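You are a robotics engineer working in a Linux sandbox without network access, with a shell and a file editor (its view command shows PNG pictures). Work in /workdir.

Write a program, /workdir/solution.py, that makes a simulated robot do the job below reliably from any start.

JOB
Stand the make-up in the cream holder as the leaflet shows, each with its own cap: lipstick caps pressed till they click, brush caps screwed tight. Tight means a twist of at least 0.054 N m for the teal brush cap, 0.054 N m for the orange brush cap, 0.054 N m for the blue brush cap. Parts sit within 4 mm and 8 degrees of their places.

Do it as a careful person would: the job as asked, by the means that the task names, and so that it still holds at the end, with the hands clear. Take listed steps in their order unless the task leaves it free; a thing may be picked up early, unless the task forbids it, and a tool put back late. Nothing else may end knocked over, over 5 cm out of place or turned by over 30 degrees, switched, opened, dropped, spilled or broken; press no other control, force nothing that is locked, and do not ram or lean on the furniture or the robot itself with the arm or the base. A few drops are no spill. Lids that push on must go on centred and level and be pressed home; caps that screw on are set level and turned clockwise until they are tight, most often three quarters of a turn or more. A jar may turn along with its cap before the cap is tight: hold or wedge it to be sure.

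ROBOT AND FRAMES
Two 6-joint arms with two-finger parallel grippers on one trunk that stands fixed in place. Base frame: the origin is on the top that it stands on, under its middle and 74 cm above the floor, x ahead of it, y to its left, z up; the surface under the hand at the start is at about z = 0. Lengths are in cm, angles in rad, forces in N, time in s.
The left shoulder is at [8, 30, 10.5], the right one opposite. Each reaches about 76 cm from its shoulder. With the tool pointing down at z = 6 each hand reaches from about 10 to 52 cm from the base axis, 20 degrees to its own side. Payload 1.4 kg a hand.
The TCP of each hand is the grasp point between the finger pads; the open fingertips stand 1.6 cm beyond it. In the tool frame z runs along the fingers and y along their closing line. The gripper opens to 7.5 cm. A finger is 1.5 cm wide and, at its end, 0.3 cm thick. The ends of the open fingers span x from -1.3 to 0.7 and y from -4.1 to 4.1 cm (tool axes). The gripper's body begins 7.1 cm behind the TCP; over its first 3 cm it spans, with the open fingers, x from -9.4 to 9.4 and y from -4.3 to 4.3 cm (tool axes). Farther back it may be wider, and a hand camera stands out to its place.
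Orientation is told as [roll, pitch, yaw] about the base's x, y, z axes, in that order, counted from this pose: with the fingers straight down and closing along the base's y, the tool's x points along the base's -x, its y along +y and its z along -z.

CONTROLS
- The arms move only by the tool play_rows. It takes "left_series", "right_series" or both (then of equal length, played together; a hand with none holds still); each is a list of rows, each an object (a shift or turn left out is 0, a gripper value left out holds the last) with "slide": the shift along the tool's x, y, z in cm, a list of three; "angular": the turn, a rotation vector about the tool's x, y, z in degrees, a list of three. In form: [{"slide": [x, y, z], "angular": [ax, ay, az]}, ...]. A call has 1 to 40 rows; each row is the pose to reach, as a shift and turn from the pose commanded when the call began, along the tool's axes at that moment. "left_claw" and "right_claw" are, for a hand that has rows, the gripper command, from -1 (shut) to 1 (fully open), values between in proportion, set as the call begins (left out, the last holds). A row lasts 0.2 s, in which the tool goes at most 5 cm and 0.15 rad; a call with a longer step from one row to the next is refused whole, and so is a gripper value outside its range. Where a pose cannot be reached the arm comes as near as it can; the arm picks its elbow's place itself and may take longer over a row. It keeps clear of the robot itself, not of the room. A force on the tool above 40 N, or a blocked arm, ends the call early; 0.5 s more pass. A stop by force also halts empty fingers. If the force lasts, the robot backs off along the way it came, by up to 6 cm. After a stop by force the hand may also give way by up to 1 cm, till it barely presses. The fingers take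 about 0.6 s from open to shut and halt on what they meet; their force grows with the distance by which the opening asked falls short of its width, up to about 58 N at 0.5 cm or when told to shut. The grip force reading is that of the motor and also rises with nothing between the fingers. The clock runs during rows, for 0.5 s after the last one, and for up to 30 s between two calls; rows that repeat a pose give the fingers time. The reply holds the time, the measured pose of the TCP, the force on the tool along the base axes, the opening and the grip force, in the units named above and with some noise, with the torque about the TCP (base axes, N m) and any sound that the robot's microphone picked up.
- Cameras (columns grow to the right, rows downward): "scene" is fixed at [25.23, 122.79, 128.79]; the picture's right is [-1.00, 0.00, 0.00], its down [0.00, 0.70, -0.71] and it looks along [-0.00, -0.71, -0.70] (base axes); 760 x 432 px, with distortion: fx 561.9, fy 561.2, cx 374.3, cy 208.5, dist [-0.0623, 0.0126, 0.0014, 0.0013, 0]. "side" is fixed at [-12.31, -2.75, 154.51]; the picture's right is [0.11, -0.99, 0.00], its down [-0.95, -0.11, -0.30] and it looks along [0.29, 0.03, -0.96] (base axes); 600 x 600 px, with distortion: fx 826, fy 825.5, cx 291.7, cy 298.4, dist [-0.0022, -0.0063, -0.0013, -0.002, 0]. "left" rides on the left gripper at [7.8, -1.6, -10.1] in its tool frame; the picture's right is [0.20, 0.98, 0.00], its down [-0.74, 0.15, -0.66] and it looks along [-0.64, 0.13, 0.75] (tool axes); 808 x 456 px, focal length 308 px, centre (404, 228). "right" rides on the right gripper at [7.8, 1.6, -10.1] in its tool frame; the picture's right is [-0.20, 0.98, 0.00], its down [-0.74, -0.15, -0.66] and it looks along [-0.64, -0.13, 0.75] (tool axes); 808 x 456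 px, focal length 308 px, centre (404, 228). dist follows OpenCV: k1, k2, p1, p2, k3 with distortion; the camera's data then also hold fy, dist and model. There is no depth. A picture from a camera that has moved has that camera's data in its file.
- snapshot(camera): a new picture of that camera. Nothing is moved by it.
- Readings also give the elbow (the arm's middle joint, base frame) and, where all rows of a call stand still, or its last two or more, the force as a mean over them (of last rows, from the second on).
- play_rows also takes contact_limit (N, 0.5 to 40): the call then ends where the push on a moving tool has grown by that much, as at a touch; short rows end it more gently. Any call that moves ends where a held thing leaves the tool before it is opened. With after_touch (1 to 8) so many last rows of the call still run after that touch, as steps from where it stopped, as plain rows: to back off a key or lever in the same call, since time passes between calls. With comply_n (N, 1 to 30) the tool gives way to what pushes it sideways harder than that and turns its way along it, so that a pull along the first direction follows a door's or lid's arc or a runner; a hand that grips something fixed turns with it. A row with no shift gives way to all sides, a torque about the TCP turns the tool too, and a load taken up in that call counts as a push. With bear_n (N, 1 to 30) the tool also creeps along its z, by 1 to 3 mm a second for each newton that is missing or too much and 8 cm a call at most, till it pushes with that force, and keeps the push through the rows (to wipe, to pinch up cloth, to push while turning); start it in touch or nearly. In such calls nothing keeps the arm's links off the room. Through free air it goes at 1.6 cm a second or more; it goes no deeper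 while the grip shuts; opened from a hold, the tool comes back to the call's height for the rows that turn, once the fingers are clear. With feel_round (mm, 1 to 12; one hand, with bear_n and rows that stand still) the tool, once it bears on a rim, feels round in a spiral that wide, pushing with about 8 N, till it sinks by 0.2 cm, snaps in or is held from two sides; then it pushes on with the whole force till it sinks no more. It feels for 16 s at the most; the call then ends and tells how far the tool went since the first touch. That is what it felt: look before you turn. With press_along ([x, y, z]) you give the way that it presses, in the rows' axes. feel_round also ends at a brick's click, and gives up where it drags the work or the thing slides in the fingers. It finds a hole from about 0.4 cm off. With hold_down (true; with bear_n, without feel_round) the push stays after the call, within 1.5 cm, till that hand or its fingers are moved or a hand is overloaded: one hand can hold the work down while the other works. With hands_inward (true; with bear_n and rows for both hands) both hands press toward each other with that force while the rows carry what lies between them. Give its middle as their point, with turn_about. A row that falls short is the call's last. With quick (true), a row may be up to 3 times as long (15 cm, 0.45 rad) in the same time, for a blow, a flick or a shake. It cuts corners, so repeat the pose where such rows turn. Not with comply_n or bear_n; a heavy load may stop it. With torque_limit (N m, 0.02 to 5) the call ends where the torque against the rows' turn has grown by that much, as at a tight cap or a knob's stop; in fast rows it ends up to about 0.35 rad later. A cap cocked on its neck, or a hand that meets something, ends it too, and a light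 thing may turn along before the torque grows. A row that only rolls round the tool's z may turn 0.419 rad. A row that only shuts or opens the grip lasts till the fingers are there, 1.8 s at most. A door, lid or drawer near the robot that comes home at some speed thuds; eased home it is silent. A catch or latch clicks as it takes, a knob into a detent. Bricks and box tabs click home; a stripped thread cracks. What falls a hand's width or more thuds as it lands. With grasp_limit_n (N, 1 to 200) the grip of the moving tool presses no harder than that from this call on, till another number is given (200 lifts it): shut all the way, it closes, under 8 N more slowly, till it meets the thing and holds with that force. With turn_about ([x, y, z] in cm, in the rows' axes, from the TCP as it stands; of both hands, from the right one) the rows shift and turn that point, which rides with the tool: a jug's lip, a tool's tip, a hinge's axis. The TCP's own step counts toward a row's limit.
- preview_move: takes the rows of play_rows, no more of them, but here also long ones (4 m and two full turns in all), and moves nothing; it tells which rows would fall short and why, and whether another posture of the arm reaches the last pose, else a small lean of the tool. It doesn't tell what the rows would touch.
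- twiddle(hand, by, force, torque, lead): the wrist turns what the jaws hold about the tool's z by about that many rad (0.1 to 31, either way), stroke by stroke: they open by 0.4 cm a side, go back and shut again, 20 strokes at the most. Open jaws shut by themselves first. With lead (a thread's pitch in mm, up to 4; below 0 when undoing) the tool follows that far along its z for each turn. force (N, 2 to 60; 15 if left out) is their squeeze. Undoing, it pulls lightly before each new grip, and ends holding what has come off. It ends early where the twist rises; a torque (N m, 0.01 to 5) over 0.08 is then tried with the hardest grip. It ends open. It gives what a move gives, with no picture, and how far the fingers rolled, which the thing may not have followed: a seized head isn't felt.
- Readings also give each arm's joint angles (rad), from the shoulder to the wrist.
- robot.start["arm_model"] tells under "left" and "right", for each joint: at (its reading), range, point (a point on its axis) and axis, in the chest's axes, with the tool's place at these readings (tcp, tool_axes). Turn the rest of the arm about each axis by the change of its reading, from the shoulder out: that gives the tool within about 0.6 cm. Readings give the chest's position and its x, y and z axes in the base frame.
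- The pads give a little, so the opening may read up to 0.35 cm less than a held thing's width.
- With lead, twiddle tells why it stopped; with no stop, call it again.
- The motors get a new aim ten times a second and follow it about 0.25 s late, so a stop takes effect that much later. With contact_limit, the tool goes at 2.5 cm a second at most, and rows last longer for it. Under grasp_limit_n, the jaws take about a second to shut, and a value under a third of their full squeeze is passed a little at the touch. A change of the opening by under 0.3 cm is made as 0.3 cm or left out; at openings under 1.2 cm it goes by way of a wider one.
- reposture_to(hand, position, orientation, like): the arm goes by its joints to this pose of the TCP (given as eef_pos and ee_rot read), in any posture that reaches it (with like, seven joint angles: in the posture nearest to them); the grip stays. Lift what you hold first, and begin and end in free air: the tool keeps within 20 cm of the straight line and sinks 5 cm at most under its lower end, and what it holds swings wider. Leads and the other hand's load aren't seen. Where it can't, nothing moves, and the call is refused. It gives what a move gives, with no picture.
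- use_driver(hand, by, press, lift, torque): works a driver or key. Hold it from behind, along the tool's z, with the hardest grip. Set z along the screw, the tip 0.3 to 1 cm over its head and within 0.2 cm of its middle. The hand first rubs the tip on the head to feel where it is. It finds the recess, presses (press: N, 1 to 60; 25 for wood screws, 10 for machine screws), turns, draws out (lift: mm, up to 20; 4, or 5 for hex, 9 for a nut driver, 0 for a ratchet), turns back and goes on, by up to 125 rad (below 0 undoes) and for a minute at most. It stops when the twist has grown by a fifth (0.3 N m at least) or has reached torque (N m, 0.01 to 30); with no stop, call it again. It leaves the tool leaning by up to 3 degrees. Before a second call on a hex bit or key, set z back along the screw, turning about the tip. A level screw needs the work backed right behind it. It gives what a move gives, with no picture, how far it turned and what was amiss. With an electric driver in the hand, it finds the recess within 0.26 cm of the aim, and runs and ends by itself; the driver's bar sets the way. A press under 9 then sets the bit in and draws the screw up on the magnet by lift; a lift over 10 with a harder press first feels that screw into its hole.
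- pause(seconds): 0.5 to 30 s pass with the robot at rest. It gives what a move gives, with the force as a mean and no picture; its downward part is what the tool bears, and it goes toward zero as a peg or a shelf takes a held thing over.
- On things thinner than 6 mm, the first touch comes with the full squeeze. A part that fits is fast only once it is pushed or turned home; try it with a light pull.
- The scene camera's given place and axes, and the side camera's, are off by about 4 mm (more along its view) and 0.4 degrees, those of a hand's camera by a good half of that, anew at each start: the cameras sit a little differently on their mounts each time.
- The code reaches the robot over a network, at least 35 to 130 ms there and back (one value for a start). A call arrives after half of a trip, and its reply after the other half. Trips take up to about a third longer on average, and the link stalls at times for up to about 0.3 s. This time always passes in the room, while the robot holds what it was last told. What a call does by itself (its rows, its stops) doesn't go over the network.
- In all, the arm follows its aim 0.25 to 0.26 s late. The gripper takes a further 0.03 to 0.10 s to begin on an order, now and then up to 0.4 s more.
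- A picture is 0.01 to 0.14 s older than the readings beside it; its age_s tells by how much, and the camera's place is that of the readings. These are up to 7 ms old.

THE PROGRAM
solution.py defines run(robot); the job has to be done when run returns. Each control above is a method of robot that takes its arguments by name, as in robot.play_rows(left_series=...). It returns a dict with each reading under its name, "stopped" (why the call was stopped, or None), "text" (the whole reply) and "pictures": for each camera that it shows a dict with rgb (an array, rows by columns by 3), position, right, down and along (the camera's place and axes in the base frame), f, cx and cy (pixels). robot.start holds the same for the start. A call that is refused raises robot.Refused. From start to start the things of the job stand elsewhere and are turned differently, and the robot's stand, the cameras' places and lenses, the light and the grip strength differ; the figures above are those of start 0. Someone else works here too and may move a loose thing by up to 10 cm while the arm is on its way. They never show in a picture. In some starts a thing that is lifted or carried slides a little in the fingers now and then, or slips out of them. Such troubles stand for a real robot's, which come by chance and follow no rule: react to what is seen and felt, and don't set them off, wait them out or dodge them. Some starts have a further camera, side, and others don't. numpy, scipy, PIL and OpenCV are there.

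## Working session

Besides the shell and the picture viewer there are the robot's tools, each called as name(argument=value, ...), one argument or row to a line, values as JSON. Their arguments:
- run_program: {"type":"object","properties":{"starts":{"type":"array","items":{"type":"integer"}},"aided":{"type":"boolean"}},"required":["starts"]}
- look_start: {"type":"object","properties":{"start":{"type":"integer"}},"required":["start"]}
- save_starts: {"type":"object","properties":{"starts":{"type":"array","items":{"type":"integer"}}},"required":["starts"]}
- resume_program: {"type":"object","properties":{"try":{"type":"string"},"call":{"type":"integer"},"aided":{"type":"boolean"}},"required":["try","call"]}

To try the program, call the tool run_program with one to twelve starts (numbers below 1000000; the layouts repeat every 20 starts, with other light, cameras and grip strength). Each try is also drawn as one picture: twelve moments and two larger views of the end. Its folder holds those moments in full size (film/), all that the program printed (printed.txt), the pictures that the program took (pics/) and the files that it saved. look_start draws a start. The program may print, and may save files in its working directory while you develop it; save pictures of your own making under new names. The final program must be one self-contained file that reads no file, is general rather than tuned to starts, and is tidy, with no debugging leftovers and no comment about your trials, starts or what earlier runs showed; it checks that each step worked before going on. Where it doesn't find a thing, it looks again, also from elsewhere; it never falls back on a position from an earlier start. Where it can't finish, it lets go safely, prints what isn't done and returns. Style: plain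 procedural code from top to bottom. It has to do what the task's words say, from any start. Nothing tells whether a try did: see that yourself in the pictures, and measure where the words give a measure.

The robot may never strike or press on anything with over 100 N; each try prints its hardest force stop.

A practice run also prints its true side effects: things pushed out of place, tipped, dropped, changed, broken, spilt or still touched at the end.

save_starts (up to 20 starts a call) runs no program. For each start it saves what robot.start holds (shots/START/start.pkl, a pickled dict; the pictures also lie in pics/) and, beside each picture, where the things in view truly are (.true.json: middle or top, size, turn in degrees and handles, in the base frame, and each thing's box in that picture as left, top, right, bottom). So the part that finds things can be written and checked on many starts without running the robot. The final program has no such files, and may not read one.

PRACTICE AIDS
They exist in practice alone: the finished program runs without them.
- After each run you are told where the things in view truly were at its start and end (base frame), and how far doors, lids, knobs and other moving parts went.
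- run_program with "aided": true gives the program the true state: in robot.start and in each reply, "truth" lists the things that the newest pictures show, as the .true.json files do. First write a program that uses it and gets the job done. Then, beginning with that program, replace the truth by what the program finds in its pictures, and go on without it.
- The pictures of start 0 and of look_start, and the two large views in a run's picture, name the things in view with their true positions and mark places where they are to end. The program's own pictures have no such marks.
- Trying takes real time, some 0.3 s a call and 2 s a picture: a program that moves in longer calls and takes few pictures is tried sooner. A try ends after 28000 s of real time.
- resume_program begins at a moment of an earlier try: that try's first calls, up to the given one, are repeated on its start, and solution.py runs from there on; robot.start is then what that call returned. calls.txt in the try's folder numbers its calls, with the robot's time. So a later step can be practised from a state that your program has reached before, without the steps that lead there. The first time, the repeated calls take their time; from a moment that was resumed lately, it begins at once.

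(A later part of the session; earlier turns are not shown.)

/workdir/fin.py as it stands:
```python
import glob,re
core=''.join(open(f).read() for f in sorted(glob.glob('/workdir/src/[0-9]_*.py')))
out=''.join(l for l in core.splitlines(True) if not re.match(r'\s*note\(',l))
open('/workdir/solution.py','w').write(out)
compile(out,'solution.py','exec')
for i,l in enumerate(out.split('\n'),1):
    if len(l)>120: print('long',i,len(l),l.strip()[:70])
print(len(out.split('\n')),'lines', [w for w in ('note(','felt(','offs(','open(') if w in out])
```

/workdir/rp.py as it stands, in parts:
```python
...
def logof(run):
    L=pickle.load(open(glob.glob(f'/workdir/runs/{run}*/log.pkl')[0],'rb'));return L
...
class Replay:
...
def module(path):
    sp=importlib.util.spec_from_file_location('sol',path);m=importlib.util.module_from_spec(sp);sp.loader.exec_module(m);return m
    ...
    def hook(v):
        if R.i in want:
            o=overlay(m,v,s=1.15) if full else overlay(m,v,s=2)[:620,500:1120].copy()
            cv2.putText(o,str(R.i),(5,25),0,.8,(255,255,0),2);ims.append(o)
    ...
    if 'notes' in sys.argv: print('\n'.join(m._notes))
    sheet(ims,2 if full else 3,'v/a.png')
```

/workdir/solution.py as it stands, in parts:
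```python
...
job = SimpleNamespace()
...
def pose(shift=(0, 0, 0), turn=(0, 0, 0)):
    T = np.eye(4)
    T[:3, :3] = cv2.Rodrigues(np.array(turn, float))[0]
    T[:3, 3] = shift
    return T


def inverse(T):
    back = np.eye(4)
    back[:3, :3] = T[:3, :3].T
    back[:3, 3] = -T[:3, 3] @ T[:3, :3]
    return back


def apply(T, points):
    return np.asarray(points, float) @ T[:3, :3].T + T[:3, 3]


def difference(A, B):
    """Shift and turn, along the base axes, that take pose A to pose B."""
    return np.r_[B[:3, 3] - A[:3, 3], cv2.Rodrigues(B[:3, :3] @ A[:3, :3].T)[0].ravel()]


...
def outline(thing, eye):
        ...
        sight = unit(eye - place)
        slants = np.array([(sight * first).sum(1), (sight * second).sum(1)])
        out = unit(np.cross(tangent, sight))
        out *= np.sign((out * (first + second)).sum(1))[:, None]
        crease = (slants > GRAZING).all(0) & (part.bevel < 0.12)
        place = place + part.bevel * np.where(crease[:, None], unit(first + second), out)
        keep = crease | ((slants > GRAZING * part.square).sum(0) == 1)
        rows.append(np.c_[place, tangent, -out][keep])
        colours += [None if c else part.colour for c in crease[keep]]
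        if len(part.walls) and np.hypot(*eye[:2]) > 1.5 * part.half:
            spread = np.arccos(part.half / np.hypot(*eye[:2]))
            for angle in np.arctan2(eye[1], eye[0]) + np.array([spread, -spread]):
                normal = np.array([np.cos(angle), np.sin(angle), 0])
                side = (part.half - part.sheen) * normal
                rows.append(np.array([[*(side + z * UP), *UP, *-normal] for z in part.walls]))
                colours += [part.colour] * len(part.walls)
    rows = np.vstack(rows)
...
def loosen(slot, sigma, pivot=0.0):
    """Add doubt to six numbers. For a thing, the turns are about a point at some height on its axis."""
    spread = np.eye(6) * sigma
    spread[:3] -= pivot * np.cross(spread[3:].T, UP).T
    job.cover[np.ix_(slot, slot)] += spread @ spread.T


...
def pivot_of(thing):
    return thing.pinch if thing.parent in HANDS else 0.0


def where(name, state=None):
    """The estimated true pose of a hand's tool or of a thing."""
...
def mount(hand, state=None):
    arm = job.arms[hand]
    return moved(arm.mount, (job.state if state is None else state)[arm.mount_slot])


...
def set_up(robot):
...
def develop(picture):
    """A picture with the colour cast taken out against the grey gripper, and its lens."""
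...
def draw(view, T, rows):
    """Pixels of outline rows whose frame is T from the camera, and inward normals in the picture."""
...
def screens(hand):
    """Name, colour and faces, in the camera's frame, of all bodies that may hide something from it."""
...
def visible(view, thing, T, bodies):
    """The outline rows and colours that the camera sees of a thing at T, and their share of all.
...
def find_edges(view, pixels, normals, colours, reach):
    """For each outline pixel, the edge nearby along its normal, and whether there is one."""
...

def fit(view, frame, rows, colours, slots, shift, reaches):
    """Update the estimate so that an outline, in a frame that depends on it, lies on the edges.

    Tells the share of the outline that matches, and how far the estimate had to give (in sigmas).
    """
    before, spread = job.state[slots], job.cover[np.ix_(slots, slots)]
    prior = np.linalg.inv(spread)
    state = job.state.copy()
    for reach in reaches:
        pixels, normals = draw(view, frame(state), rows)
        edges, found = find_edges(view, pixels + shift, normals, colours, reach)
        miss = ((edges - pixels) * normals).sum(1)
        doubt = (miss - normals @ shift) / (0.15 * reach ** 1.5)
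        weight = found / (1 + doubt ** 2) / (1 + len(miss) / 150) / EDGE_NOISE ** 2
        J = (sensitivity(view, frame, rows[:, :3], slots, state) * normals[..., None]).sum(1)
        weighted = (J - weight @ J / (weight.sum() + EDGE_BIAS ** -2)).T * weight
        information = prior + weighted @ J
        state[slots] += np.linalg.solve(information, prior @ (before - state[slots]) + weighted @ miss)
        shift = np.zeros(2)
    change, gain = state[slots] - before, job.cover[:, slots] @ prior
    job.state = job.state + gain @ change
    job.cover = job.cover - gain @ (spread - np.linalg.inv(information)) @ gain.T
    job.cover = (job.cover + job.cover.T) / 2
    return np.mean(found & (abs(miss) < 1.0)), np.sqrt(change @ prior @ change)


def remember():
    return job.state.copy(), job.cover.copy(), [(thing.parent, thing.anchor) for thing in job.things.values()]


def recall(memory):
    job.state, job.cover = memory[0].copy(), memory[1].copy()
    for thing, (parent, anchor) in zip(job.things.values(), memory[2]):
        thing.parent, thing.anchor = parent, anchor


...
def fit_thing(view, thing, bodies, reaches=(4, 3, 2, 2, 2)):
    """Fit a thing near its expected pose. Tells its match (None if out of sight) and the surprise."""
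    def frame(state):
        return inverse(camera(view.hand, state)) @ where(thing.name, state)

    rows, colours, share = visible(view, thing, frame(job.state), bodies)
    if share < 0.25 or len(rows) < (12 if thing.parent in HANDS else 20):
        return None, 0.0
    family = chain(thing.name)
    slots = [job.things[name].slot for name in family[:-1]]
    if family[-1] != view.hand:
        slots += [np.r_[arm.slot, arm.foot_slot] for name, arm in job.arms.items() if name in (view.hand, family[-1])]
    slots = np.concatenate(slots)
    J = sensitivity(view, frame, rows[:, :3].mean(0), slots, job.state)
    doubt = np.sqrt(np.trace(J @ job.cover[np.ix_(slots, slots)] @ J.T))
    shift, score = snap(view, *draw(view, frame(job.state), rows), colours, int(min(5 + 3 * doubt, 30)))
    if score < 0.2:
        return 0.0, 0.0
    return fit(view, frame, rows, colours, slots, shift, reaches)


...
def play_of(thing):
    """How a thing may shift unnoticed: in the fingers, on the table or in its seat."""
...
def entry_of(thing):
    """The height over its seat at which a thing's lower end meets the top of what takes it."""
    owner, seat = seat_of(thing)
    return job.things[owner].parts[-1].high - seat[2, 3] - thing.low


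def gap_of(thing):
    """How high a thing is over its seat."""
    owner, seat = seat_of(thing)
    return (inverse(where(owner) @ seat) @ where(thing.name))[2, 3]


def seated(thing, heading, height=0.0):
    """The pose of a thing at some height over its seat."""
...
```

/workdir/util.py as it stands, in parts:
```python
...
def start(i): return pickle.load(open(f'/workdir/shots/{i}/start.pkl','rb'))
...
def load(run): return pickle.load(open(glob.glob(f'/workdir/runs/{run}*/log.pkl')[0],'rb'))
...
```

run_program(
  starts=[2319,9],
)

```text
start 2319: the program ran to its end; ended at 1452 s after 802 calls; force stops 0; side effects: none; picture: runs/025_start2319/film.png
truly, at the start (base frame, cm): cream make-up holder middle [37.1, 7.5, 1.5], turned -107.0 degrees; red lipstick middle [28.7, 23.6, 3.6], turned -85.0 degrees; pink lipstick middle [27.9, 34.3, 3.6], turned -85.0 degrees; purple lipstick middle [28.3, 28.9, 3.6], turned -85.0 degrees; teal nail varnish middle [37.3, 29.7, 2.6], turned -95.0 degrees; orange lip gloss middle [37.7, 24.3, 3.7], turned -83.0 degrees; blue nail varnish middle [36.8, 35.0, 2.6], turned -71.0 degrees; red lipstick cap middle [27.3, -15.3, 2.5], turned 90.0 degrees; pink lipstick cap middle [27.3, -20.7, 2.5], turned 90.0 degrees; purple lipstick cap middle [27.3, -9.9, 2.5], turned 90.0 degrees; teal brush cap middle [36.3, -20.7, 5.7], turned 90.0 degrees; orange brush cap middle [36.3, -9.9, 4.6], turned 90.0 degrees; blue brush cap middle [36.3, -15.3, 5.7], turned 90.0 degrees; blue make-up tray middle [32.8, 29.3, 0.7], turned -85.0 degrees; folded pink t-shirt middle [27.8, -38.1, 3.1], turned -89.0 degrees; folded green t-shirt middle [28.6, -37.6, 1.0], turned -91.0 degrees
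truly, at the end (base frame, cm): cream make-up holder middle [37.1, 7.6, 1.5], turned -107.0 degrees; red lipstick middle [35.9, 13.6, 4.4], turned -89.0 degrees; pink lipstick middle [34.4, 8.4, 4.4], turned -137.0 degrees; purple lipstick middle [32.9, 3.3, 4.4], turned -126.0 degrees; teal nail varnish middle [41.1, 12.0, 3.4], turned -108.0 degrees; orange lip gloss middle [39.6, 6.8, 4.5], turned -109.0 degrees; blue nail varnish middle [38.0, 1.7, 3.4], turned -108.0 degrees; red lipstick cap middle [35.9, 13.6, 6.1], turned 94.0 degrees; pink lipstick cap middle [34.4, 8.4, 6.1], turned 119.0 degrees; purple lipstick cap middle [32.9, 3.3, 6.1], turned 100.0 degrees; teal brush cap middle [41.1, 12.0, 5.3], turned -58.0 degrees; orange brush cap middle [39.6, 6.8, 6.4], turned -79.0 degrees; blue brush cap middle [38.0, 1.7, 5.3], turned -74.0 degrees; folded pink t-shirt middle [27.8, -38.1, 3.1], turned -89.0 degrees; folded green t-shirt middle [28.6, -37.6, 1.0], turned -91.0 degrees; blue make-up tray middle [32.8, 29.3, 0.7], turned -85.0 degrees
SHIFT teal bottle 8.7 0.01
The holder has been moved.
SHIFT orange bottle 3.4 -0.09
The holder has been moved.
SHIFT screw 3.3 -0.36
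The holder has been moved.
SHIFT blue brush cap 7.6 -0.21
The holder has been moved.
SHIFT pink lipstick 9.8 0.32
The holder has been moved.
Trouble with the red lipstick cap: the goal has moved.
SHIFT purple lipstick cap 5.7 -0.01
Trouble with the purple lipstick cap: the holder was not where it had been.
All done.

start 9: the program ran to its end; ended at 1167 s after 647 calls; force stops 0; side effects: none; picture: runs/025_start9/film.png
truly, at the start (base frame, cm): cream make-up holder middle [27.8, -2.7, 1.5], turned 54.0 degrees; red lipstick middle [27.3, 14.3, 3.6], turned -90.0 degrees; pink lipstick middle [27.3, 25.1, 3.6], turned -90.0 degrees; purple lipstick middle [27.3, 19.7, 3.6], turned -90.0 degrees; teal nail varnish middle [36.3, 19.7, 2.6], turned -100.0 degrees; orange lip gloss middle [36.3, 14.3, 3.7], turned -88.0 degrees; blue nail varnish middle [36.3, 25.1, 2.6], turned -76.0 degrees; red lipstick cap middle [27.3, -25.3, 2.5], turned 90.0 degrees; pink lipstick cap middle [27.3, -30.7, 2.5], turned 90.0 degrees; purple lipstick cap middle [27.3, -19.9, 2.5], turned 90.0 degrees; teal brush cap middle [36.3, -30.7, 5.7], turned 90.0 degrees; orange brush cap middle [36.3, -19.9, 4.6], turned 90.0 degrees; blue brush cap middle [36.3, -25.3, 5.7], turned 90.0 degrees; grey cap tray middle [31.8, -25.3, 2.5], turned -90.0 degrees; blue make-up tray middle [31.8, 19.7, 0.7], turned -90.0 degrees; white laundry basket middle [29.3, 44.2, 3.0], turned 0.0 degrees
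truly, at the end (base frame, cm): cream make-up holder middle [27.8, -2.6, 1.5], turned 54.0 degrees; red lipstick middle [26.9, -8.7, 4.4], turned -118.0 degrees; pink lipstick middle [30.1, -4.2, 4.4], turned -131.0 degrees; purple lipstick middle [33.3, 0.0, 4.4], turned -112.0 degrees; teal nail varnish middle [22.5, -5.6, 3.4], turned -126.0 degrees; orange lip gloss middle [25.7, -1.1, 4.5], turned -129.0 degrees; blue nail varnish middle [28.9, 3.3, 3.4], turned -127.0 degrees; red lipstick cap middle [26.9, -8.7, 6.1], turned 123.0 degrees; pink lipstick cap middle [30.1, -4.2, 6.1], turned 146.0 degrees; purple lipstick cap middle [33.3, 0.0, 6.1], turned 112.0 degrees; teal brush cap middle [22.5, -5.6, 5.3], turned -33.0 degrees; orange brush cap middle [25.7, -1.1, 6.4], turned -56.0 degrees; blue brush cap middle [28.9, 3.3, 5.3], turned -73.0 degrees; purple pyjama t-shirt middle [29.3, 46.1, 3.0], its own corners (two of the hem, then the upper outer ends) [[38.6, 39.9, 0.6], [23.0, 37.4, 0.6], [27.1, 40.3, 1.9], [36.9, 49.2, 0.5]], the middle of its top edge [21.7, 47.9, 0.5], 22% lying open; folded pink t-shirt middle [27.8, -48.1, 3.1], turned -89.0 degrees; white laundry basket middle [29.3, 44.2, 3.0], turned 0.0 degrees
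SHIFT teal bottle 8.7 0.01
The holder has been moved.
SHIFT orange bottle 3.4 -0.09
The holder has been moved.
SHIFT screw 3.3 -0.36
The holder has been moved.
Trouble with the teal brush cap: the goal has moved.
SHIFT blue brush cap 7.6 -0.21
The holder has been moved.
SHIFT pink lipstick 9.8 0.32
The holder has been moved.
SHIFT purple lipstick cap 5.7 -0.01
The holder has been moved.
Trouble with the purple lipstick cap: the holder was not where it had been.
All done.
```

```bash
cd /workdir && grep -n 'grasp\|TROUBLE\|touch\|SHIFT\|stroke\|in seat' runs/025_start2319/notes.txt | cut -c1-120
```

```text
20:[39] grasp teal bottle [ 0.4 -6.4  4. ]
29:[49] SHIFT teal bottle 8.655585528155456 3.9081486092393085 0.012260448833713578
44:[66] grasp blue bottle [ 0.1 17.6  4. ]
64:[89] grasp orange bottle [0.1 2.5 4. ]
73:[99] SHIFT orange bottle 3.377514916671595 2.6032528050104595 -0.09330489537158543
92:[121] grasp teal brush cap [ 0.7 17.3 28. ]
118:[150] SHIFT screw 3.316926357317116 2.9115607292224697 -0.3609938314182656
119:[150] stroke left [120.   0.  30. -90.]
189:[236] grasp blue brush cap [ 0.1 26.2 12. ]
198:[246] SHIFT blue brush cap 7.566583781115914 4.39615906633853 -0.21239183866414085
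217:[267] stroke right [112.   4. 105. -15.]
293:[358] grasp orange brush cap [ 0.5 33.9 24. ]
321:[389] stroke left [112.   4.  25. -95.]
397:[481] grasp red lipstick [  0.1 -15.8   8. ]
419:[506] grasp pink lipstick [ 0.4 11.2 20. ]
428:[516] SHIFT pink lipstick 9.819303352814789 2.978098019967771 0.31814208648683906
441:[530] touch [-0.05  0.01  0.1 ]
450:[539] grasp purple lipstick [ 0.1 -2.6  8. ]
472:[565] grasp red lipstick cap [ 0.6 50.6 24. ]
536:[634] touch [ 0.43  0.1  -0.81]
545:[642] TROUBLE fit_in the goal has moved
607:[707] grasp pink lipstick cap [ 0.2 24.6 16. ]
645:[748] grasp purple lipstick cap [ 0.1 43.9  8. ]
654:[758] SHIFT purple lipstick cap 5.746832650343447 4.006739612701163 -0.005581585014605928
664:[776] TROUBLE fit_in the holder was not where it had been
```

```bash
cd /workdir && sed -n '478,606p' runs/025_start2319/notes.txt | sed -E 's/ (te|bl|or|pi|pu)(bot|bru|lip|lid):[0-9.]+//g; s/ M\[.*//; s/ +/ /g' | cut -c1-130 | head -90
```

```text
[572] grip F[1.2, -0.2, 0.8]
[573] regrip 0.7857142857142857 [-0.09 0. 0.08]
[575] look r [ 0.04 -0.03 -0.04] [-0. -0. -0.1] relid:0.90
[577] look r [ 0.03 -0.25 0.01] [-0.5 0.1 0.3] relip:0.96 relid:0.62
[579] look r [-0.08 -0.22 -0.06] [-0.2 0.5 -0.4] hohol:0.98 relip:0.94 relid:0.65
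[579] steer [-0.22 -0.03 0.02] 0.6
[581] look r [-0.08 0.07 -0.03] [0.1 0. 0.1] hohol:0.99 relip:0.92 relid:0.74
[581] steer [ 0.21 -0.01 0.13] 0.5
[583] look r [ 0.02 -0.01 0.01] [ 0. 0. -0.1] hohol:0.98 relip:0.93 relid:0.78
[583] steer [-0.11 -0.38 -0.05] 9.6
[585] look r [ 0.08 -0.07 -0.01] [-0. -0. -0.1] hohol:0.97 relip:0.90 relid:0.76
[585] steer [-0.17 -0.31 0.1 ] 10.2
[587] look r [0.05 0.01 0. ] [ 0.1 -0.1 -0.1] hohol:0.97 relip:0.91 relid:0.76
[587] steer [-0.18 -0.22 0.16] 10.3
[589] look r [0.01 0.02 0.01] [ 0.1 -0. -0. ] hohol:1.00 relip:0.92 relid:0.78
[589] steer [-0.27 -0.24 -0.06] 11.0
[591] look r [0.01 0.04 0.04] [ 0.1 -0.1 0. ] hohol:0.99 relip:0.94 relid:0.77
[591] steer [-0.45 -0.25 0.27] 15.7
[594] look r [0.12 0.08 0.08] [ 0.2 -0.3 0.1] hohol:0.98 relip:0.92 relid:0.66
[594] lowered 3.04 [-1.35 0.62 2.91] lean 16.7 F[2.8, 3.5, 1.3]
[596] look r [-0.12 -0.06 -0.07] [-0.2 0.3 -0. ] hohol:0.98 relip:0.94 relid:0.72
[596] lowered 1.31 [-0.62 0.15 2.21] lean 11.4 F[0.1, 0.1, -0.1]
[598] look r [-0.08 0.03 -0.04] [-0. 0.1 0.1] hohol:1.00 relip:0.95 relid:0.81
[598] steer [-0.34 -0.23 0.37] 15.4
[600] look r [ 0.08 -0.04 0.04] [ 0. -0.1 -0.1] hohol:1.00 relip:0.92 relid:0.70
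[600] steer [-0.61 -0.05 -0.14] 19.0
[602] look r [-0.01 -0.01 -0.06] [-0.1 0.1 -0. ] hohol:1.00 relip:0.96 relid:0.69
[602] steer [-0.68 0.11 0.09] 18.4
[604] look r [-0. 0.02 0.03] [ 0.1 -0. 0. ] hohol:0.99 relip:0.94 relid:0.76
[604] steer [-0.83 0.03 -0.23] 19.2
[606] look r [ 0. -0.01 -0.01] [-0. 0. -0.] hohol:1.00 relip:0.98 relid:0.76
[606] steer [-0.97 0.09 -0.13] 20.3
[608] look r [ 0.01 -0. -0.02] [-0. -0. -0.] hohol:0.99 relip:0.95 relid:0.69
[608] steer [-0.93 0.35 -0.43] 17.1
[610] look r [0.02 0.04 0.04] [ 0.1 -0.1 0. ] hohol:0.98 relip:0.96 relid:0.74
[610] steer [-1.08 0.42 -0.21] 17.1
[613] look r [-0.02 0.06 0.05] [ 0.1 -0.1 0.1] hohol:1.00 relip:0.94 relid:0.76
[613] lowered 3.26 [-1.33 0.72 3.59] lean 19.6 F[0.6, 1.4, 0.4]
[615] look r [0.03 0.06 0.1 ] [ 0.1 -0.2 0. ] hohol:1.00 relip:0.69 relid:0.76
[615] lowered 1.99 [-1.5 0.45 2.62] lean 18.6 F[-0.9, -2.4, -0.8]
[617] look r [-0.12 -0.06 -0.09] [-0.2 0.3 0.1] hohol:0.99 relip:0.94 relid:0.69
[617] steer [-0.92 0.27 -0.24] 18.3
[619] look r [ 0.08 -0.08 -0.04] [-0.1 0. -0.1] hohol:1.00 relip:0.93 relid:0.70
[619] steer [-1.35 0.51 -0.23] 18.7
[621] look r [ 0.02 -0.01 -0.01] [-0. -0. -0.] hohol:0.99 relip:0.96 relid:0.67
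[621] steer [-1.42 0.6 -0.19] 18.9
[623] look r [-0. 0. -0.01] [-0. -0. 0.] hohol:1.00 relip:0.98 relid:0.71
[623] steer [-1.58 0.75 -0.08] 18.9
[625] look r [ 0.01 -0.01 0.01] [ 0. -0. -0.] hohol:1.00 relip:0.95 relid:0.69
[625] steer [-1.69 0.77 -0.21] 19.3
[627] look r [-0.05 0.03 -0.04] [-0. 0.1 0.1] hohol:1.00 relip:0.96 relid:0.71
[627] steer [-1.69 0.87 -0.04] 19.1
[629] look r [0. 0.03 0.03] [ 0.1 -0.1 0. ] hohol:1.00 relip:0.93 relid:0.69
[629] steer [-1.83 0.9 -0.11] 19.4
[632] look r [0.07 0.14 0.09] [ 0.1 -0.4 0.3] hohol:0.95 relip:0.93 relid:0.76
[632] lowered 3.29 [-1.7 0.8 3.68] lean 24.8 F[1.7, 3.2, 2.2]
[634] look r [-0.14 -0.2 -0.21] [-0.5 0.7 -0.4] hohol:0.99 relip:0.95 relid:0.66
[634] lowered 2.08 [-1.12 0.44 2.81] lean 14.4 F[-0.5, -1.1, -0.4]
[634] touch [ 0.43 0.1 -0.81]
[636] look r [0.05 0.16 0.12] [ 0.3 -0.4 0. ] hohol:0.98 relip:0.96 relid:0.62
[636] steer [-0.94 1.62 -0.67] 16.4
[638] look r [ 0.06 -0.05 0. ] [-0. -0. -0.1] hohol:1.00 relip:0.91 relid:0.62
[638] steer [-1.38 1.85 -0.66] 14.9
[640] look r [ 0.06 -0. 0.02] [ 0.1 -0.1 -0. ] hohol:1.00 relip:0.92 relid:0.69
[640] steer [-1.52 1.93 -0.56] 15.7
[642] look r [-0.07 0.02 0.01] [-0. 0.1 0.1] hohol:1.00 relip:0.93 relid:0.66
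[642] steer [-1.61 1.94 -0.92] 16.6
[642] TROUBLE fit_in the goal has moved
[644] look r [0.06 0.12 0.05] [ 0.1 -0.3 0.3] relip:0.95 relid:0.68
[646] look r [-0.1 -0.08 -0.11] [-0.2 0.4 -0. ] relip:0.90 relid:0.73
[646] steer [-0.8 -1.2 -1. ] 19.3
[648] look r [-0.1 0.04 -0.02] [-0. 0.1 0.1] hohol:1.00 relip:0.93 relid:0.66
[648] steer [-0.39 -1.38 -0.59] 18.7
[650] look r [0. 0.01 0.01] [ 0. -0. -0.] hohol:0.99 relip:0.94 relid:0.65
[650] steer [-0.21 -1.25 -0.79] 18.7
[652] look r [ 0.03 -0.02 0.02] [ 0. -0. -0.] hohol:0.98 relip:0.93 relid:0.71
[652] steer [-0.08 -1.3 -1.05] 16.5
[654] look r [0. 0.01 0.05] [ 0.1 -0.1 0. ] hohol:0.99 relip:0.89 relid:0.80
[654] steer [-0.02 -1.46 -1.52] 16.9
[656] look r [-0.02 -0. -0.06] [-0.1 0.1 0. ] hohol:0.98 relip:0.93 relid:0.71
[656] steer [ 0.17 -1.45 -0.92] 15.7
[658] look r [ 0.03 -0.02 0.01] [ 0. -0. -0.1] hohol:0.99 relip:0.94 relid:0.76
[658] steer [ 0.25 -1.52 -0.85] 15.4
[661] look r [0.13 0.06 0.11] [ 0.1 -0.4 0.1] hohol:0.96 relip:0.99 relid:0.76
[661] lowered 3.89 [-1.57 0.2 4.26] lean 19.4 F[1.8, 4.1, 2.6]
[663] look r [-0.05 -0.16 -0.21] [-0.3 0.6 -0.3] hohol:0.98 relip:0.97 relid:0.77
[663] lowered 2.66 [-0.49 0.11 2.47] lean 13.8 F[1.5, 1.1, 0.7]
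[665] look r [-0.04 0.03 0.03] [ 0. -0. -0.1] hohol:0.99 relip:0.84 relid:0.84
[665] lowered 0.87 [-0.91 0.28 1.91] lean 17.9 F[-0.2, -0.7, -0.4]
[667] look r [0.07 0.06 0.11] [ 0.2 -0.3 0.1] hohol:0.95 relip:0.96 relid:0.71
```

```bash
cd /workdir && sed -i 's/overlay(m,v,s=2)\[:620,500:1120\]/overlay(m,v,s=3)[250:850,960:1480]/; s/2 if full else 3/2 if full else 4/' rp.py && time python rp.py 025_start2319 573 575 577 581 583 591 608 642; sed -n '568,606p' runs/025_start2319/notes.txt | grep -v ' look ' | cut -c1-110
```

```text
SHIFT teal bottle 8.7 0.01
The holder has been moved.
SHIFT orange bottle 3.4 -0.09
The holder has been moved.
SHIFT screw 3.3 -0.36
The holder has been moved.
SHIFT blue brush cap 7.6 -0.21
The holder has been moved.
SHIFT pink lipstick 9.8 0.32
The holder has been moved.
Trouble with the red lipstick cap: the goal has moved.
[667] steer [-0.08 -1.45 -0.57] 13.8
[669] steer [ 0.28 -1.66 -1.12] 12.6
[671] steer [ 0.52 -1.78 -1.04] 12.3
[673] steer [ 0.68 -1.83 -0.71] 11.9
[675] steer [ 0.66 -1.95 -0.95] 12.3
[677] steer [ 0.78 -2.03 -0.92] 12.3
[679] steer [ 0.93 -2.16 -0.78] 12.1
[682] lowered 3.81 [-0.93  0.14  4.24] lean 13.5 F[-2.6, -3.7, -2.5] M[0.01, 0.01, 0.02] w1.92 g15.6
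[684] lowered 2.64 [-1.04  0.26  2.6 ] lean 16.6 F[2.3, 3.3, 1.8] M[-0.05, 0.0, 0.01] w1.92 g16.2
[686] lowered 1.0 [-0.6   0.17  1.34] lean 13.3 F[-2.1, -2.6, -1.9] M[0.01, -0.03, 0.01] w1.92 g15.7
[688] lowered -0.26 [-0.87  0.3   0.11] lean 12.9 F[-1.4, -1.8, -1.7] M[0.02, 0.01, 0.02] w1.92 g15.5
[690] lowered -0.7 [-0.61  0.21 -0.59] lean 15.9 F[2.1, 1.7, 2.4] M[-0.04, 0.01, -0.03] w1.92 g15.6
[692] press [ 0.38 -0.39  4.06] [-0.04 -0.01 -0.07] False
[693] press [-0.88 -1.95  3.22] [ 0.01 -0.06 -0.14] False
[694] press [-1.64 -3.17  5.1 ] [-0.01 -0.06 -0.19] False
[695] press [ 0.49 -0.09  8.43] [ 0.02 -0.1  -0.24] False
[696] press [-2.98 -5.    8.61] [-0.01 -0.06 -0.3 ] False
[697] press [-0.93 -1.47 11.09] [-0.09 -0.05 -0.37] False
[698] press [-2.41 -4.4  11.93] [-0.08 -0.07 -0.43] False
[699] press [ 0.14 -1.16 15.26] [-0.07 -0.09 -0.47] False
[700] press [-2.07 -3.1  15.92] [-0.09 -0.05 -0.52] False
[701] press [-1.98 -3.7  17.33] [-0.13 -0.01 -0.57] False
[702] press [-1.01 -2.04 19.28] [-0.15 -0.1  -0.64] False
[703] REPLY play_rows None ['heard: snap']
[703] press [-3.38 -5.37 19.22] [-0.17 -0.08 -0.77] True
[704] eased F[0.0, -0.6, 0.7] M[-0.01, -0.04, 0.01] w1.9 g35.9
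[707] seated 0.8947368421052632 [ 0.01  0.01 -0.38] lean 1.0
real	1m49.655s
user	1m45.223s
sys	0m3.455s
```

View /workdir/v/a.png

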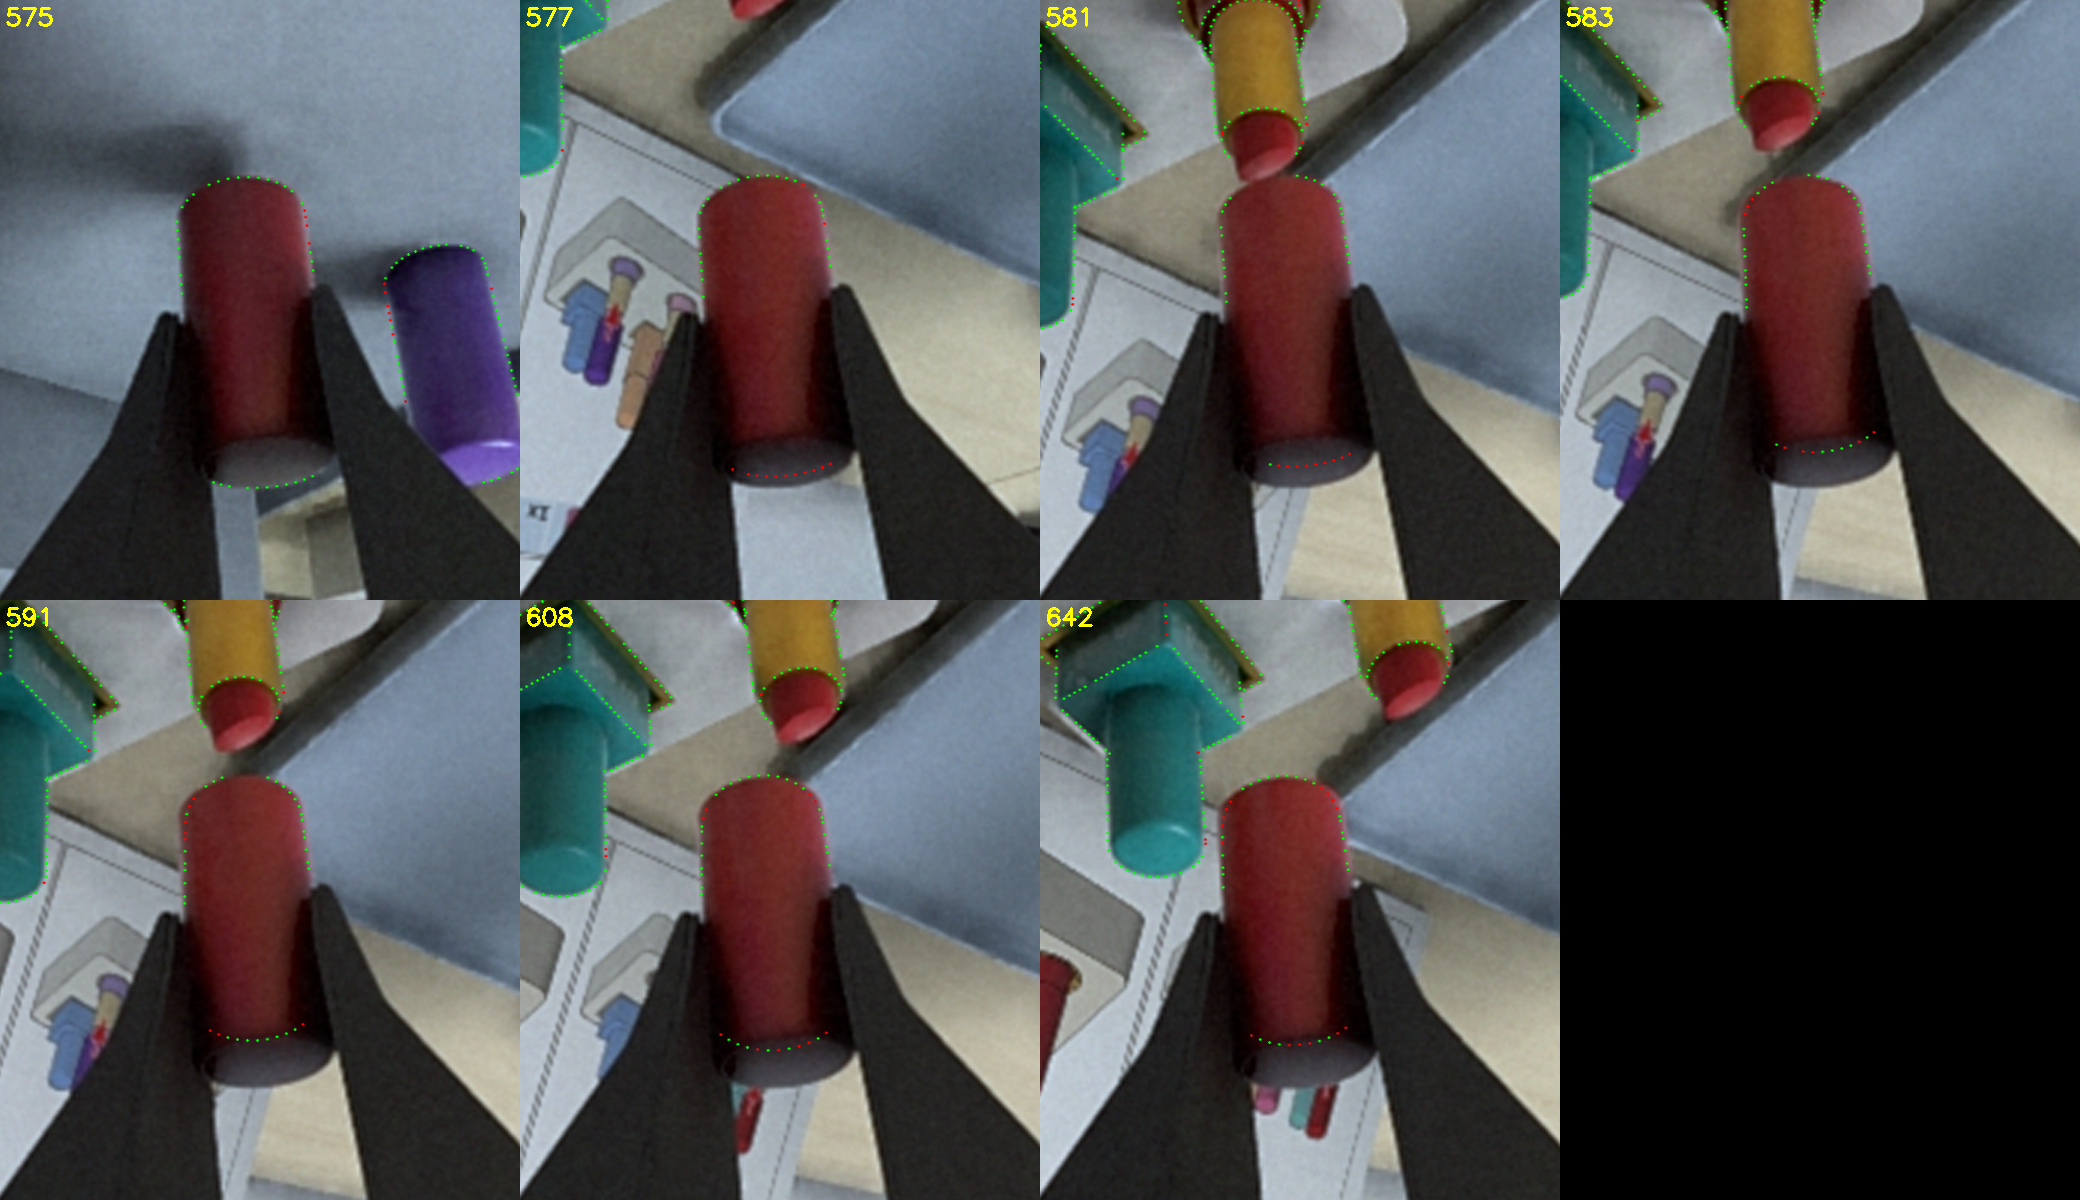

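```bash
cd /workdir && cat > hs.py <<'EOF'
"""collect all looks with a held thing: state before follow + picture, for offline tests"""
import sys,glob,pickle,numpy as np,cv2,io,contextlib
from rp import *
run=sys.argv[1]; m=module(glob.glob(f'runs/{run}/solution.py')[0]); R=Replay(logof(run)); out=[]
fo,fg=m.follow,m.fit_grip
def rec(kind,view,thing):
    h=view.hand
    return dict(kind=kind,call=R.i,name=thing.name,hand=h,png=R.L[R.i][2]['pictures'][h],mount=m.mount(h),opening=m.job.arms[h].opening,
        bodies=[b for b in m.screens(h) if b[0]!=thing.name],force=m.job.reply[h+'_wrist_force'])
inside=[False]
def follow(view,thing):
    if thing.parent!=view.hand: return fo(view,thing)
    d=rec('look',view,thing); d['before']=m.inverse(m.where(view.hand))@m.where(thing.name)
    inside[0]=True; fo(view,thing); inside[0]=False
    d['after']=m.inverse(m.where(view.hand))@m.where(thing.name); d['match']=thing.match; d['gap']=m.gap_of(thing)-m.entry_of(thing) if np.hypot(*(m.where(thing.name)-m.seated(thing,0))[:2,3])<2.5 else 9; out.append(d)
def fit_grip(view,thing,grip):
    if inside[0]: return fg(view,thing,grip)
    d=rec('grip',view,thing); d['before']=grip; fg(view,thing,grip)
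    d['after']=m.inverse(m.where(view.hand))@m.where(thing.name); d['match']=thing.match; d['gap']=9; out.append(d)
m.follow,m.fit_grip=follow,fit_grip
with contextlib.redirect_stdout(io.StringIO()):
    try: m.run(R)
    except Done: pass
print(run,R.i,len(R.L),len(out)); pickle.dump(out,open(f'cache/held_{run}.pkl','wb'))
EOF
rm -f cache/*; (python hs.py 025_start2319; python hs.py 023_start0) & (python hs.py 025_start9; python hs.py 023_start7); wait; ls -la cache
```

```text
025_start9 647 648 112
025_start2319 802 803 171
023_start7 640 641 111
023_start0 661 662 114
total 239744
drwxr-xr-x  2 agent agent    20480 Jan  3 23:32 .
drwxr-xr-x 10 agent agent     4096 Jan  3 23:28 ..
-rw-r--r--  1 agent agent 55334374 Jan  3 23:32 held_023_start0.pkl
-rw-r--r--  1 agent agent 52869687 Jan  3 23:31 held_023_start7.pkl
-rw-r--r--  1 agent agent 83250680 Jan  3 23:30 held_025_start2319.pkl
-rw-r--r--  1 agent agent 54012550 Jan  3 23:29 held_025_start9.pkl
```

```bash
cd /workdir && cat > h1.py <<'EOF'
import pickle,glob,types,numpy as np,cv2,sys
from rp import module
from util import start
np.set_printoptions(precision=2,suppress=True,linewidth=200)
m=module('solution.py'); m.set_up(types.SimpleNamespace(start=start(0)))
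def matches(v,t,d,G):
    T=m.inverse(d['mount'])@G; rows,col,_=m.visible(v,t,T,d['bodies'])
    if len(rows)<8: return [np.nan]*2
    px,n=m.draw(v,T,rows); o=[]
    for c in (col,np.full(len(col),None)):
        e,f=m.find_edges(v,px,n,c,2); o.append(np.mean(f&(abs(((e-px)*n).sum(1))<1)))
    return o
for f in sorted(glob.glob('cache/held_*')):
    D=pickle.load(open(f,'rb')); seqs=[]
    for d in D:
        if d['kind']=='grip': seqs.append([d]); on=True
        elif on and d['gap']>0.3 and len(seqs[-1])<7: seqs[-1].append(d)
        else: on=False
    print(f)
    for s in seqs:
        t=m.job.things[s[0]['name']]; G=s[1]['after']; R=[]
        for d in s[1:]:
            v=m.develop(dict(d['png'],rgb=cv2.imdecode(d['png']['rgb'],1)))
            R.append(matches(v,t,d,G)+matches(v,t,d,G@m.pose([0,0,.2]))[1:]+matches(v,t,d,G@m.pose([0,0,-.2]))[1:])
        R=np.array(R); df=m.difference(G,s[-1]['after'])
        print(f"  {t.name[:18]:18s} col {R[:,0].min():.2f} {R[:,0].mean():.2f} any {R[:,1].min():.2f} {R[:,1].mean():.2f} shifted {R[:,2:].max():.2f} {R[:,2:].mean():.2f} drift {df[0]:5.2f} {df[2]:5.2f} {df[4]/m.DEG:5.1f}")
EOF
python h1.py
```

```text
cache/held_023_start0.pkl
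  teal bottle        col 0.74 0.82 any 0.76 0.83 shifted 0.40 0.37 drift  0.02 -0.00   0.9
  blue bottle        col 0.80 0.86 any 0.81 0.87 shifted 0.52 0.42 drift  0.01 -0.00   0.6
  orange bottle      col 0.84 0.88 any 0.85 0.88 shifted 0.62 0.58 drift -0.00  0.01   0.0
  teal brush cap     col 0.92 0.96 any 0.92 0.97 shifted 0.29 0.22 drift  0.00  0.00   0.1
  blue brush cap     col 0.79 0.89 any 0.93 0.98 shifted 0.45 0.31 drift -0.00  0.01  -0.1
  orange brush cap   col 0.89 0.94 any 0.96 0.98 shifted 0.45 0.27 drift  0.00  0.00   0.5
  red lipstick       col 0.93 0.96 any 0.95 0.96 shifted 0.31 0.28 drift -0.04  0.11   0.5
  pink lipstick      col 0.91 0.93 any 0.91 0.93 shifted 0.38 0.34 drift -0.02  0.08   0.4
  purple lipstick    col 0.81 0.90 any 0.81 0.90 shifted 0.44 0.36 drift -0.02  0.06   0.3
  red lipstick cap   col 0.93 0.96 any 0.93 0.96 shifted 0.41 0.34 drift -0.01 -0.01  -0.8
  pink lipstick cap  col 1.00 1.00 any 1.00 1.00 shifted 0.45 0.39 drift  0.01 -0.01   0.1
  purple lipstick ca col 0.90 0.96 any 0.90 0.97 shifted 0.46 0.37 drift  0.00 -0.00   0.1
cache/held_023_start7.pkl
  teal bottle        col 0.73 0.79 any 0.73 0.79 shifted 0.36 0.31 drift -0.01  0.06   0.4
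  blue bottle        col 0.77 0.80 any 0.78 0.81 shifted 0.41 0.36 drift -0.01  0.02  -0.1
  orange bottle      col 0.77 0.84 any 0.77 0.84 shifted 0.57 0.52 drift  0.01 -0.01   0.0
  teal brush cap     col 0.86 0.89 any 0.86 0.89 shifted 0.37 0.24 drift  0.02 -0.04  -0.0
  blue brush cap     col 1.00 1.00 any 1.00 1.00 shifted 0.32 0.23 drift -0.02  0.01  -0.7
  orange brush cap   col 0.96 0.99 any 0.96 0.99 shifted 0.30 0.25 drift -0.02  0.01  -0.1
  red lipstick       col 0.92 0.94 any 0.93 0.95 shifted 0.45 0.38 drift -0.01  0.07   0.7
  pink lipstick      col 0.73 0.80 any 0.75 0.80 shifted 0.40 0.34 drift -0.04  0.13   1.0
  purple lipstick    col 0.78 0.82 any 0.78 0.82 shifted 0.41 0.34 drift -0.02  0.09   0.5
  red lipstick cap   col 0.87 0.92 any 0.93 0.97 shifted 0.58 0.37 drift -0.01  0.02   0.1
  pink lipstick cap  col 0.90 0.95 any 0.96 0.97 shifted 0.45 0.39 drift -0.01  0.04   0.3
  purple lipstick ca col 0.97 0.99 any 0.97 0.99 shifted 0.48 0.35 drift -0.00  0.02   0.5
cache/held_025_start2319.pkl
  teal bottle        col 0.67 0.83 any 0.68 0.84 shifted 0.52 0.40 drift  0.01 -0.01   0.9
  blue bottle        col 0.77 0.83 any 0.77 0.84 shifted 0.49 0.40 drift  0.05  0.00   1.7
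  orange bottle      col 0.85 0.88 any 0.87 0.89 shifted 0.59 0.55 drift  0.01  0.01  -0.0
  teal brush cap     col 0.83 0.91 any 0.83 0.97 shifted 0.58 0.36 drift -0.00  0.01  -0.3
  blue brush cap     col 0.88 0.96 any 0.88 0.96 shifted 0.30 0.22 drift  0.02 -0.02   0.2
  orange brush cap   col 0.86 0.96 any 0.86 0.97 shifted 0.40 0.21 drift  0.01 -0.00   0.2
  red lipstick       col 0.97 0.98 any 0.97 0.98 shifted 0.40 0.35 drift -0.03  0.11   0.7
  pink lipstick      col 0.70 0.84 any 0.71 0.85 shifted 0.44 0.37 drift  0.12 -0.24  -0.3
  purple lipstick    col 0.82 0.90 any 0.82 0.90 shifted 0.37 0.32 drift -0.02  0.08   0.5
  red lipstick cap   col 0.40 0.53 any 0.71 0.76 shifted 0.37 0.22 drift -0.66  1.15 -12.1
  pink lipstick cap  col 0.97 0.99 any 0.97 0.99 shifted 0.47 0.39 drift -0.00 -0.02  -0.4
  purple lipstick ca col 0.88 0.94 any 0.88 0.96 shifted 0.45 0.31 drift  0.01 -0.02   0.1
cache/held_025_start9.pkl
  teal bottle        col 0.86 0.87 any 0.87 0.87 shifted 0.55 0.44 drift  0.01  0.01   0.0
  blue bottle        col 0.88 0.90 any 0.89 0.90 shifted 0.47 0.41 drift -0.01  0.04   0.1
  orange bottle      col 0.84 0.88 any 0.84 0.88 shifted 0.62 0.53 drift  0.02 -0.01   0.1
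  teal brush cap     col 0.96 0.99 any 0.96 0.99 shifted 0.29 0.24 drift  0.02 -0.04  -0.4
  blue brush cap     col 0.23 0.41 any 0.29 0.45 shifted 0.83 0.34 drift -0.00  0.10  -1.3
  orange brush cap   col 0.97 0.99 any 0.97 0.99 shifted 0.34 0.26 drift -0.01  0.02  -0.3
  red lipstick       col 0.89 0.94 any 0.90 0.94 shifted 0.41 0.32 drift -0.04  0.10   0.5
  pink lipstick      col 0.88 0.94 any 0.88 0.94 shifted 0.41 0.30 drift -0.01  0.04   0.3
  purple lipstick    col 0.90 0.93 any 0.92 0.93 shifted 0.36 0.30 drift -0.04  0.09   0.4
  red lipstick cap   col 0.72 0.85 any 0.73 0.86 shifted 0.40 0.28 drift -0.04  0.07   0.6
  pink lipstick cap  col 0.87 0.93 any 0.90 0.95 shifted 0.43 0.36 drift  0.00  0.03  -0.0
  purple lipstick ca col 0.89 0.96 any 0.89 0.96 shifted 0.48 0.33 drift -0.01  0.02   0.3
```

```bash
cd /workdir && cat > h2.py <<'EOF'
import pickle,glob,types,numpy as np,cv2,sys
from rp import module
from util import start
np.set_printoptions(precision=2,suppress=True,linewidth=200)
m=module(sys.argv[1]); m.set_up(types.SimpleNamespace(start=start(0)))
rng=np.random.default_rng(1); still=[];slid=[]
def err(t,G):
    A=m.inverse(m.where(t.parent))@m.where(t.name); tip=m.apply(m.inverse(G)@A,t.low*m.UP)-t.low*m.UP
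    return [np.hypot(*tip[:2]),abs(tip[2]),abs(m.difference(G,A)[4])/m.DEG]
for f in sorted(glob.glob('cache/held_*')):
    D=pickle.load(open(f,'rb')); seqs=[]
    for d in D:
        if d['kind']=='grip': seqs.append([d]); on=True
        elif on and d['gap']>0.3 and len(seqs[-1])<9: seqs[-1].append(d)
        else: on=False
    for s in seqs:
        t=m.job.things[s[0]['name']]; h=s[0]['hand']; m.job.arms[h].mount=s[0]['mount']; G=s[1]['after']; V=[]
        for d in s:
            v=m.develop(dict(d['png'],rgb=cv2.imdecode(d['png']['rgb'],1))); v.hand=h; V.append(v)
        def step(k):
            m.screens=lambda hand: s[k]['bodies']
            if k==0: m.fit_grip(V[0],t,s[0]['before'])
            else: m.loosen(t.slot,0.02*m.play_of(t),m.pivot_of(t)); m.follow(V[k],t)
        step(0); step(1); mem=m.remember()
        for k in range(2,len(s)): step(k)
        bad='2319' in f and t.name=='red lipstick cap'
        ref=G if bad else s[-1]['after']
        e=err(t,ref); still.append(e)
        if e[0]>0.15 or e[2]>2.5 or bad: print('still',f[11:-4],t.name,np.array(e),round(t.match,2))
        for _ in range(3):
            m.recall(mem); P=m.pose(t.pinch*m.UP)
            t.anchor=t.anchor@P@m.pose([0,0,rng.uniform(-.5,.5)],rng.uniform(-7,7)*m.DEG*m.Y_AXIS)@m.inverse(P)
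            for k in range(2,len(s)): step(k)
            e=err(t,ref); slid.append(e)
            if bad: print('slid',np.array(e),round(t.match,2))
        t.parent=None
for n,a in (('still',still),('slid',slid)): print(n,'mean',np.mean(a,0),'p90',np.percentile(a,90,axis=0),'max',np.max(a,0))
EOF
python fin.py >/dev/null; cp solution.py /tmp/vA.py
python - <<'EOF'
s=open('/tmp/vA.py').read()
def rep(s,a,b): assert s.count(a)==1,a; return s.replace(a,b)
# B: mirrored end faces are colourless
B=rep(s,"""        colours += [None if c else part.colour for c in crease[keep]]""","""        mirror = (not part.square) & (slants[0] > 0) & (slants[0] < 0.5)
        colours += [None if plain else part.colour for plain in (crease | mirror)[keep]]""")
open('/tmp/vB.py','w').write(B)
# C: last iterations colourless for held things
def C(s):
    s=rep(s,"def fit(view, frame, rows, colours, slots, shift, reaches):","def fit(view, frame, rows, colours, slots, shift, reaches, blind=False):")
    s=rep(s,"pixels + shift, normals, colours, reach)","pixels + shift, normals, np.full(len(rows), None) if blind and reach < 3 else colours, reach)")
    return rep(s,"return fit(view, frame, rows, colours, slots, shift, reaches)","return fit(view, frame, rows, colours, slots, shift, reaches, thing.parent == view.hand)")
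open('/tmp/vC.py','w').write(C(s)); open('/tmp/vD.py','w').write(C(B))
EOF
(for v in A B; do python h2.py /tmp/v$v.py > /tmp/o$v; done) & (for v in C D; do python h2.py /tmp/v$v.py > /tmp/o$v; done); wait; tail -n 12 /tmp/o[A-D]
```

```text
==> /tmp/oA <==
still 025_start2319 red lipstick cap [ 1.07  0.76 12.55] 0.78
slid [ 0.93  0.6  16.55] 0.74
slid [0.61 0.56 2.  ] 0.74
slid [0.41 0.4  1.49] 0.71
still mean [0.02 0.02 0.26] p90 [0. 0. 0.] max [ 1.07  0.76 12.55]
slid mean [0.05 0.05 0.74] p90 [0.1  0.11 1.35] max [ 0.93  0.6  16.55]

==> /tmp/oB <==
still 025_start2319 orange brush cap [0.28 0.01 2.9 ] 1.0
still 025_start2319 red lipstick cap [0.04 0.01 1.96] 0.84
slid [0.06 0.06 2.5 ] 0.81
slid [0.04 0.01 1.56] 0.84
slid [0.06 0.04 1.04] 0.78
still mean [0.01 0.   0.11] p90 [0.   0.   0.06] max [0.28 0.01 2.9 ]
slid mean [0.04 0.04 0.71] p90 [0.1  0.1  1.53] max [0.44 0.28 5.5 ]

==> /tmp/oC <==
still 025_start2319 orange brush cap [0.28 0.01 2.91] 1.0
still 025_start2319 red lipstick cap [0.84 0.63 7.25] 0.79
slid [0.05 0.02 0.32] 0.78
slid [0.04 0.02 0.79] 0.82
slid [0.05 0.01 0.45] 0.79
still mean [0.03 0.03 0.4 ] p90 [0.04 0.09 0.78] max [0.84 0.63 7.25]
slid mean [0.04 0.05 0.71] p90 [0.09 0.12 1.96] max [0.44 0.28 5.5 ]

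==> /tmp/oD <==
still 025_start2319 orange brush cap [0.28 0.01 2.9 ] 1.0
still 025_start2319 red lipstick cap [0.04 0.01 2.06] 0.84
slid [0.05 0.02 0.12] 0.76
slid [0.05 0.01 0.35] 0.79
slid [0.05 0.01 0.51] 0.79
still mean [0.02 0.02 0.29] p90 [0.03 0.06 0.78] max [0.28 0.2  2.9 ]
slid mean [0.04 0.05 0.74] p90 [0.09 0.12 2.03] max [0.44 0.28 5.5 ]
```

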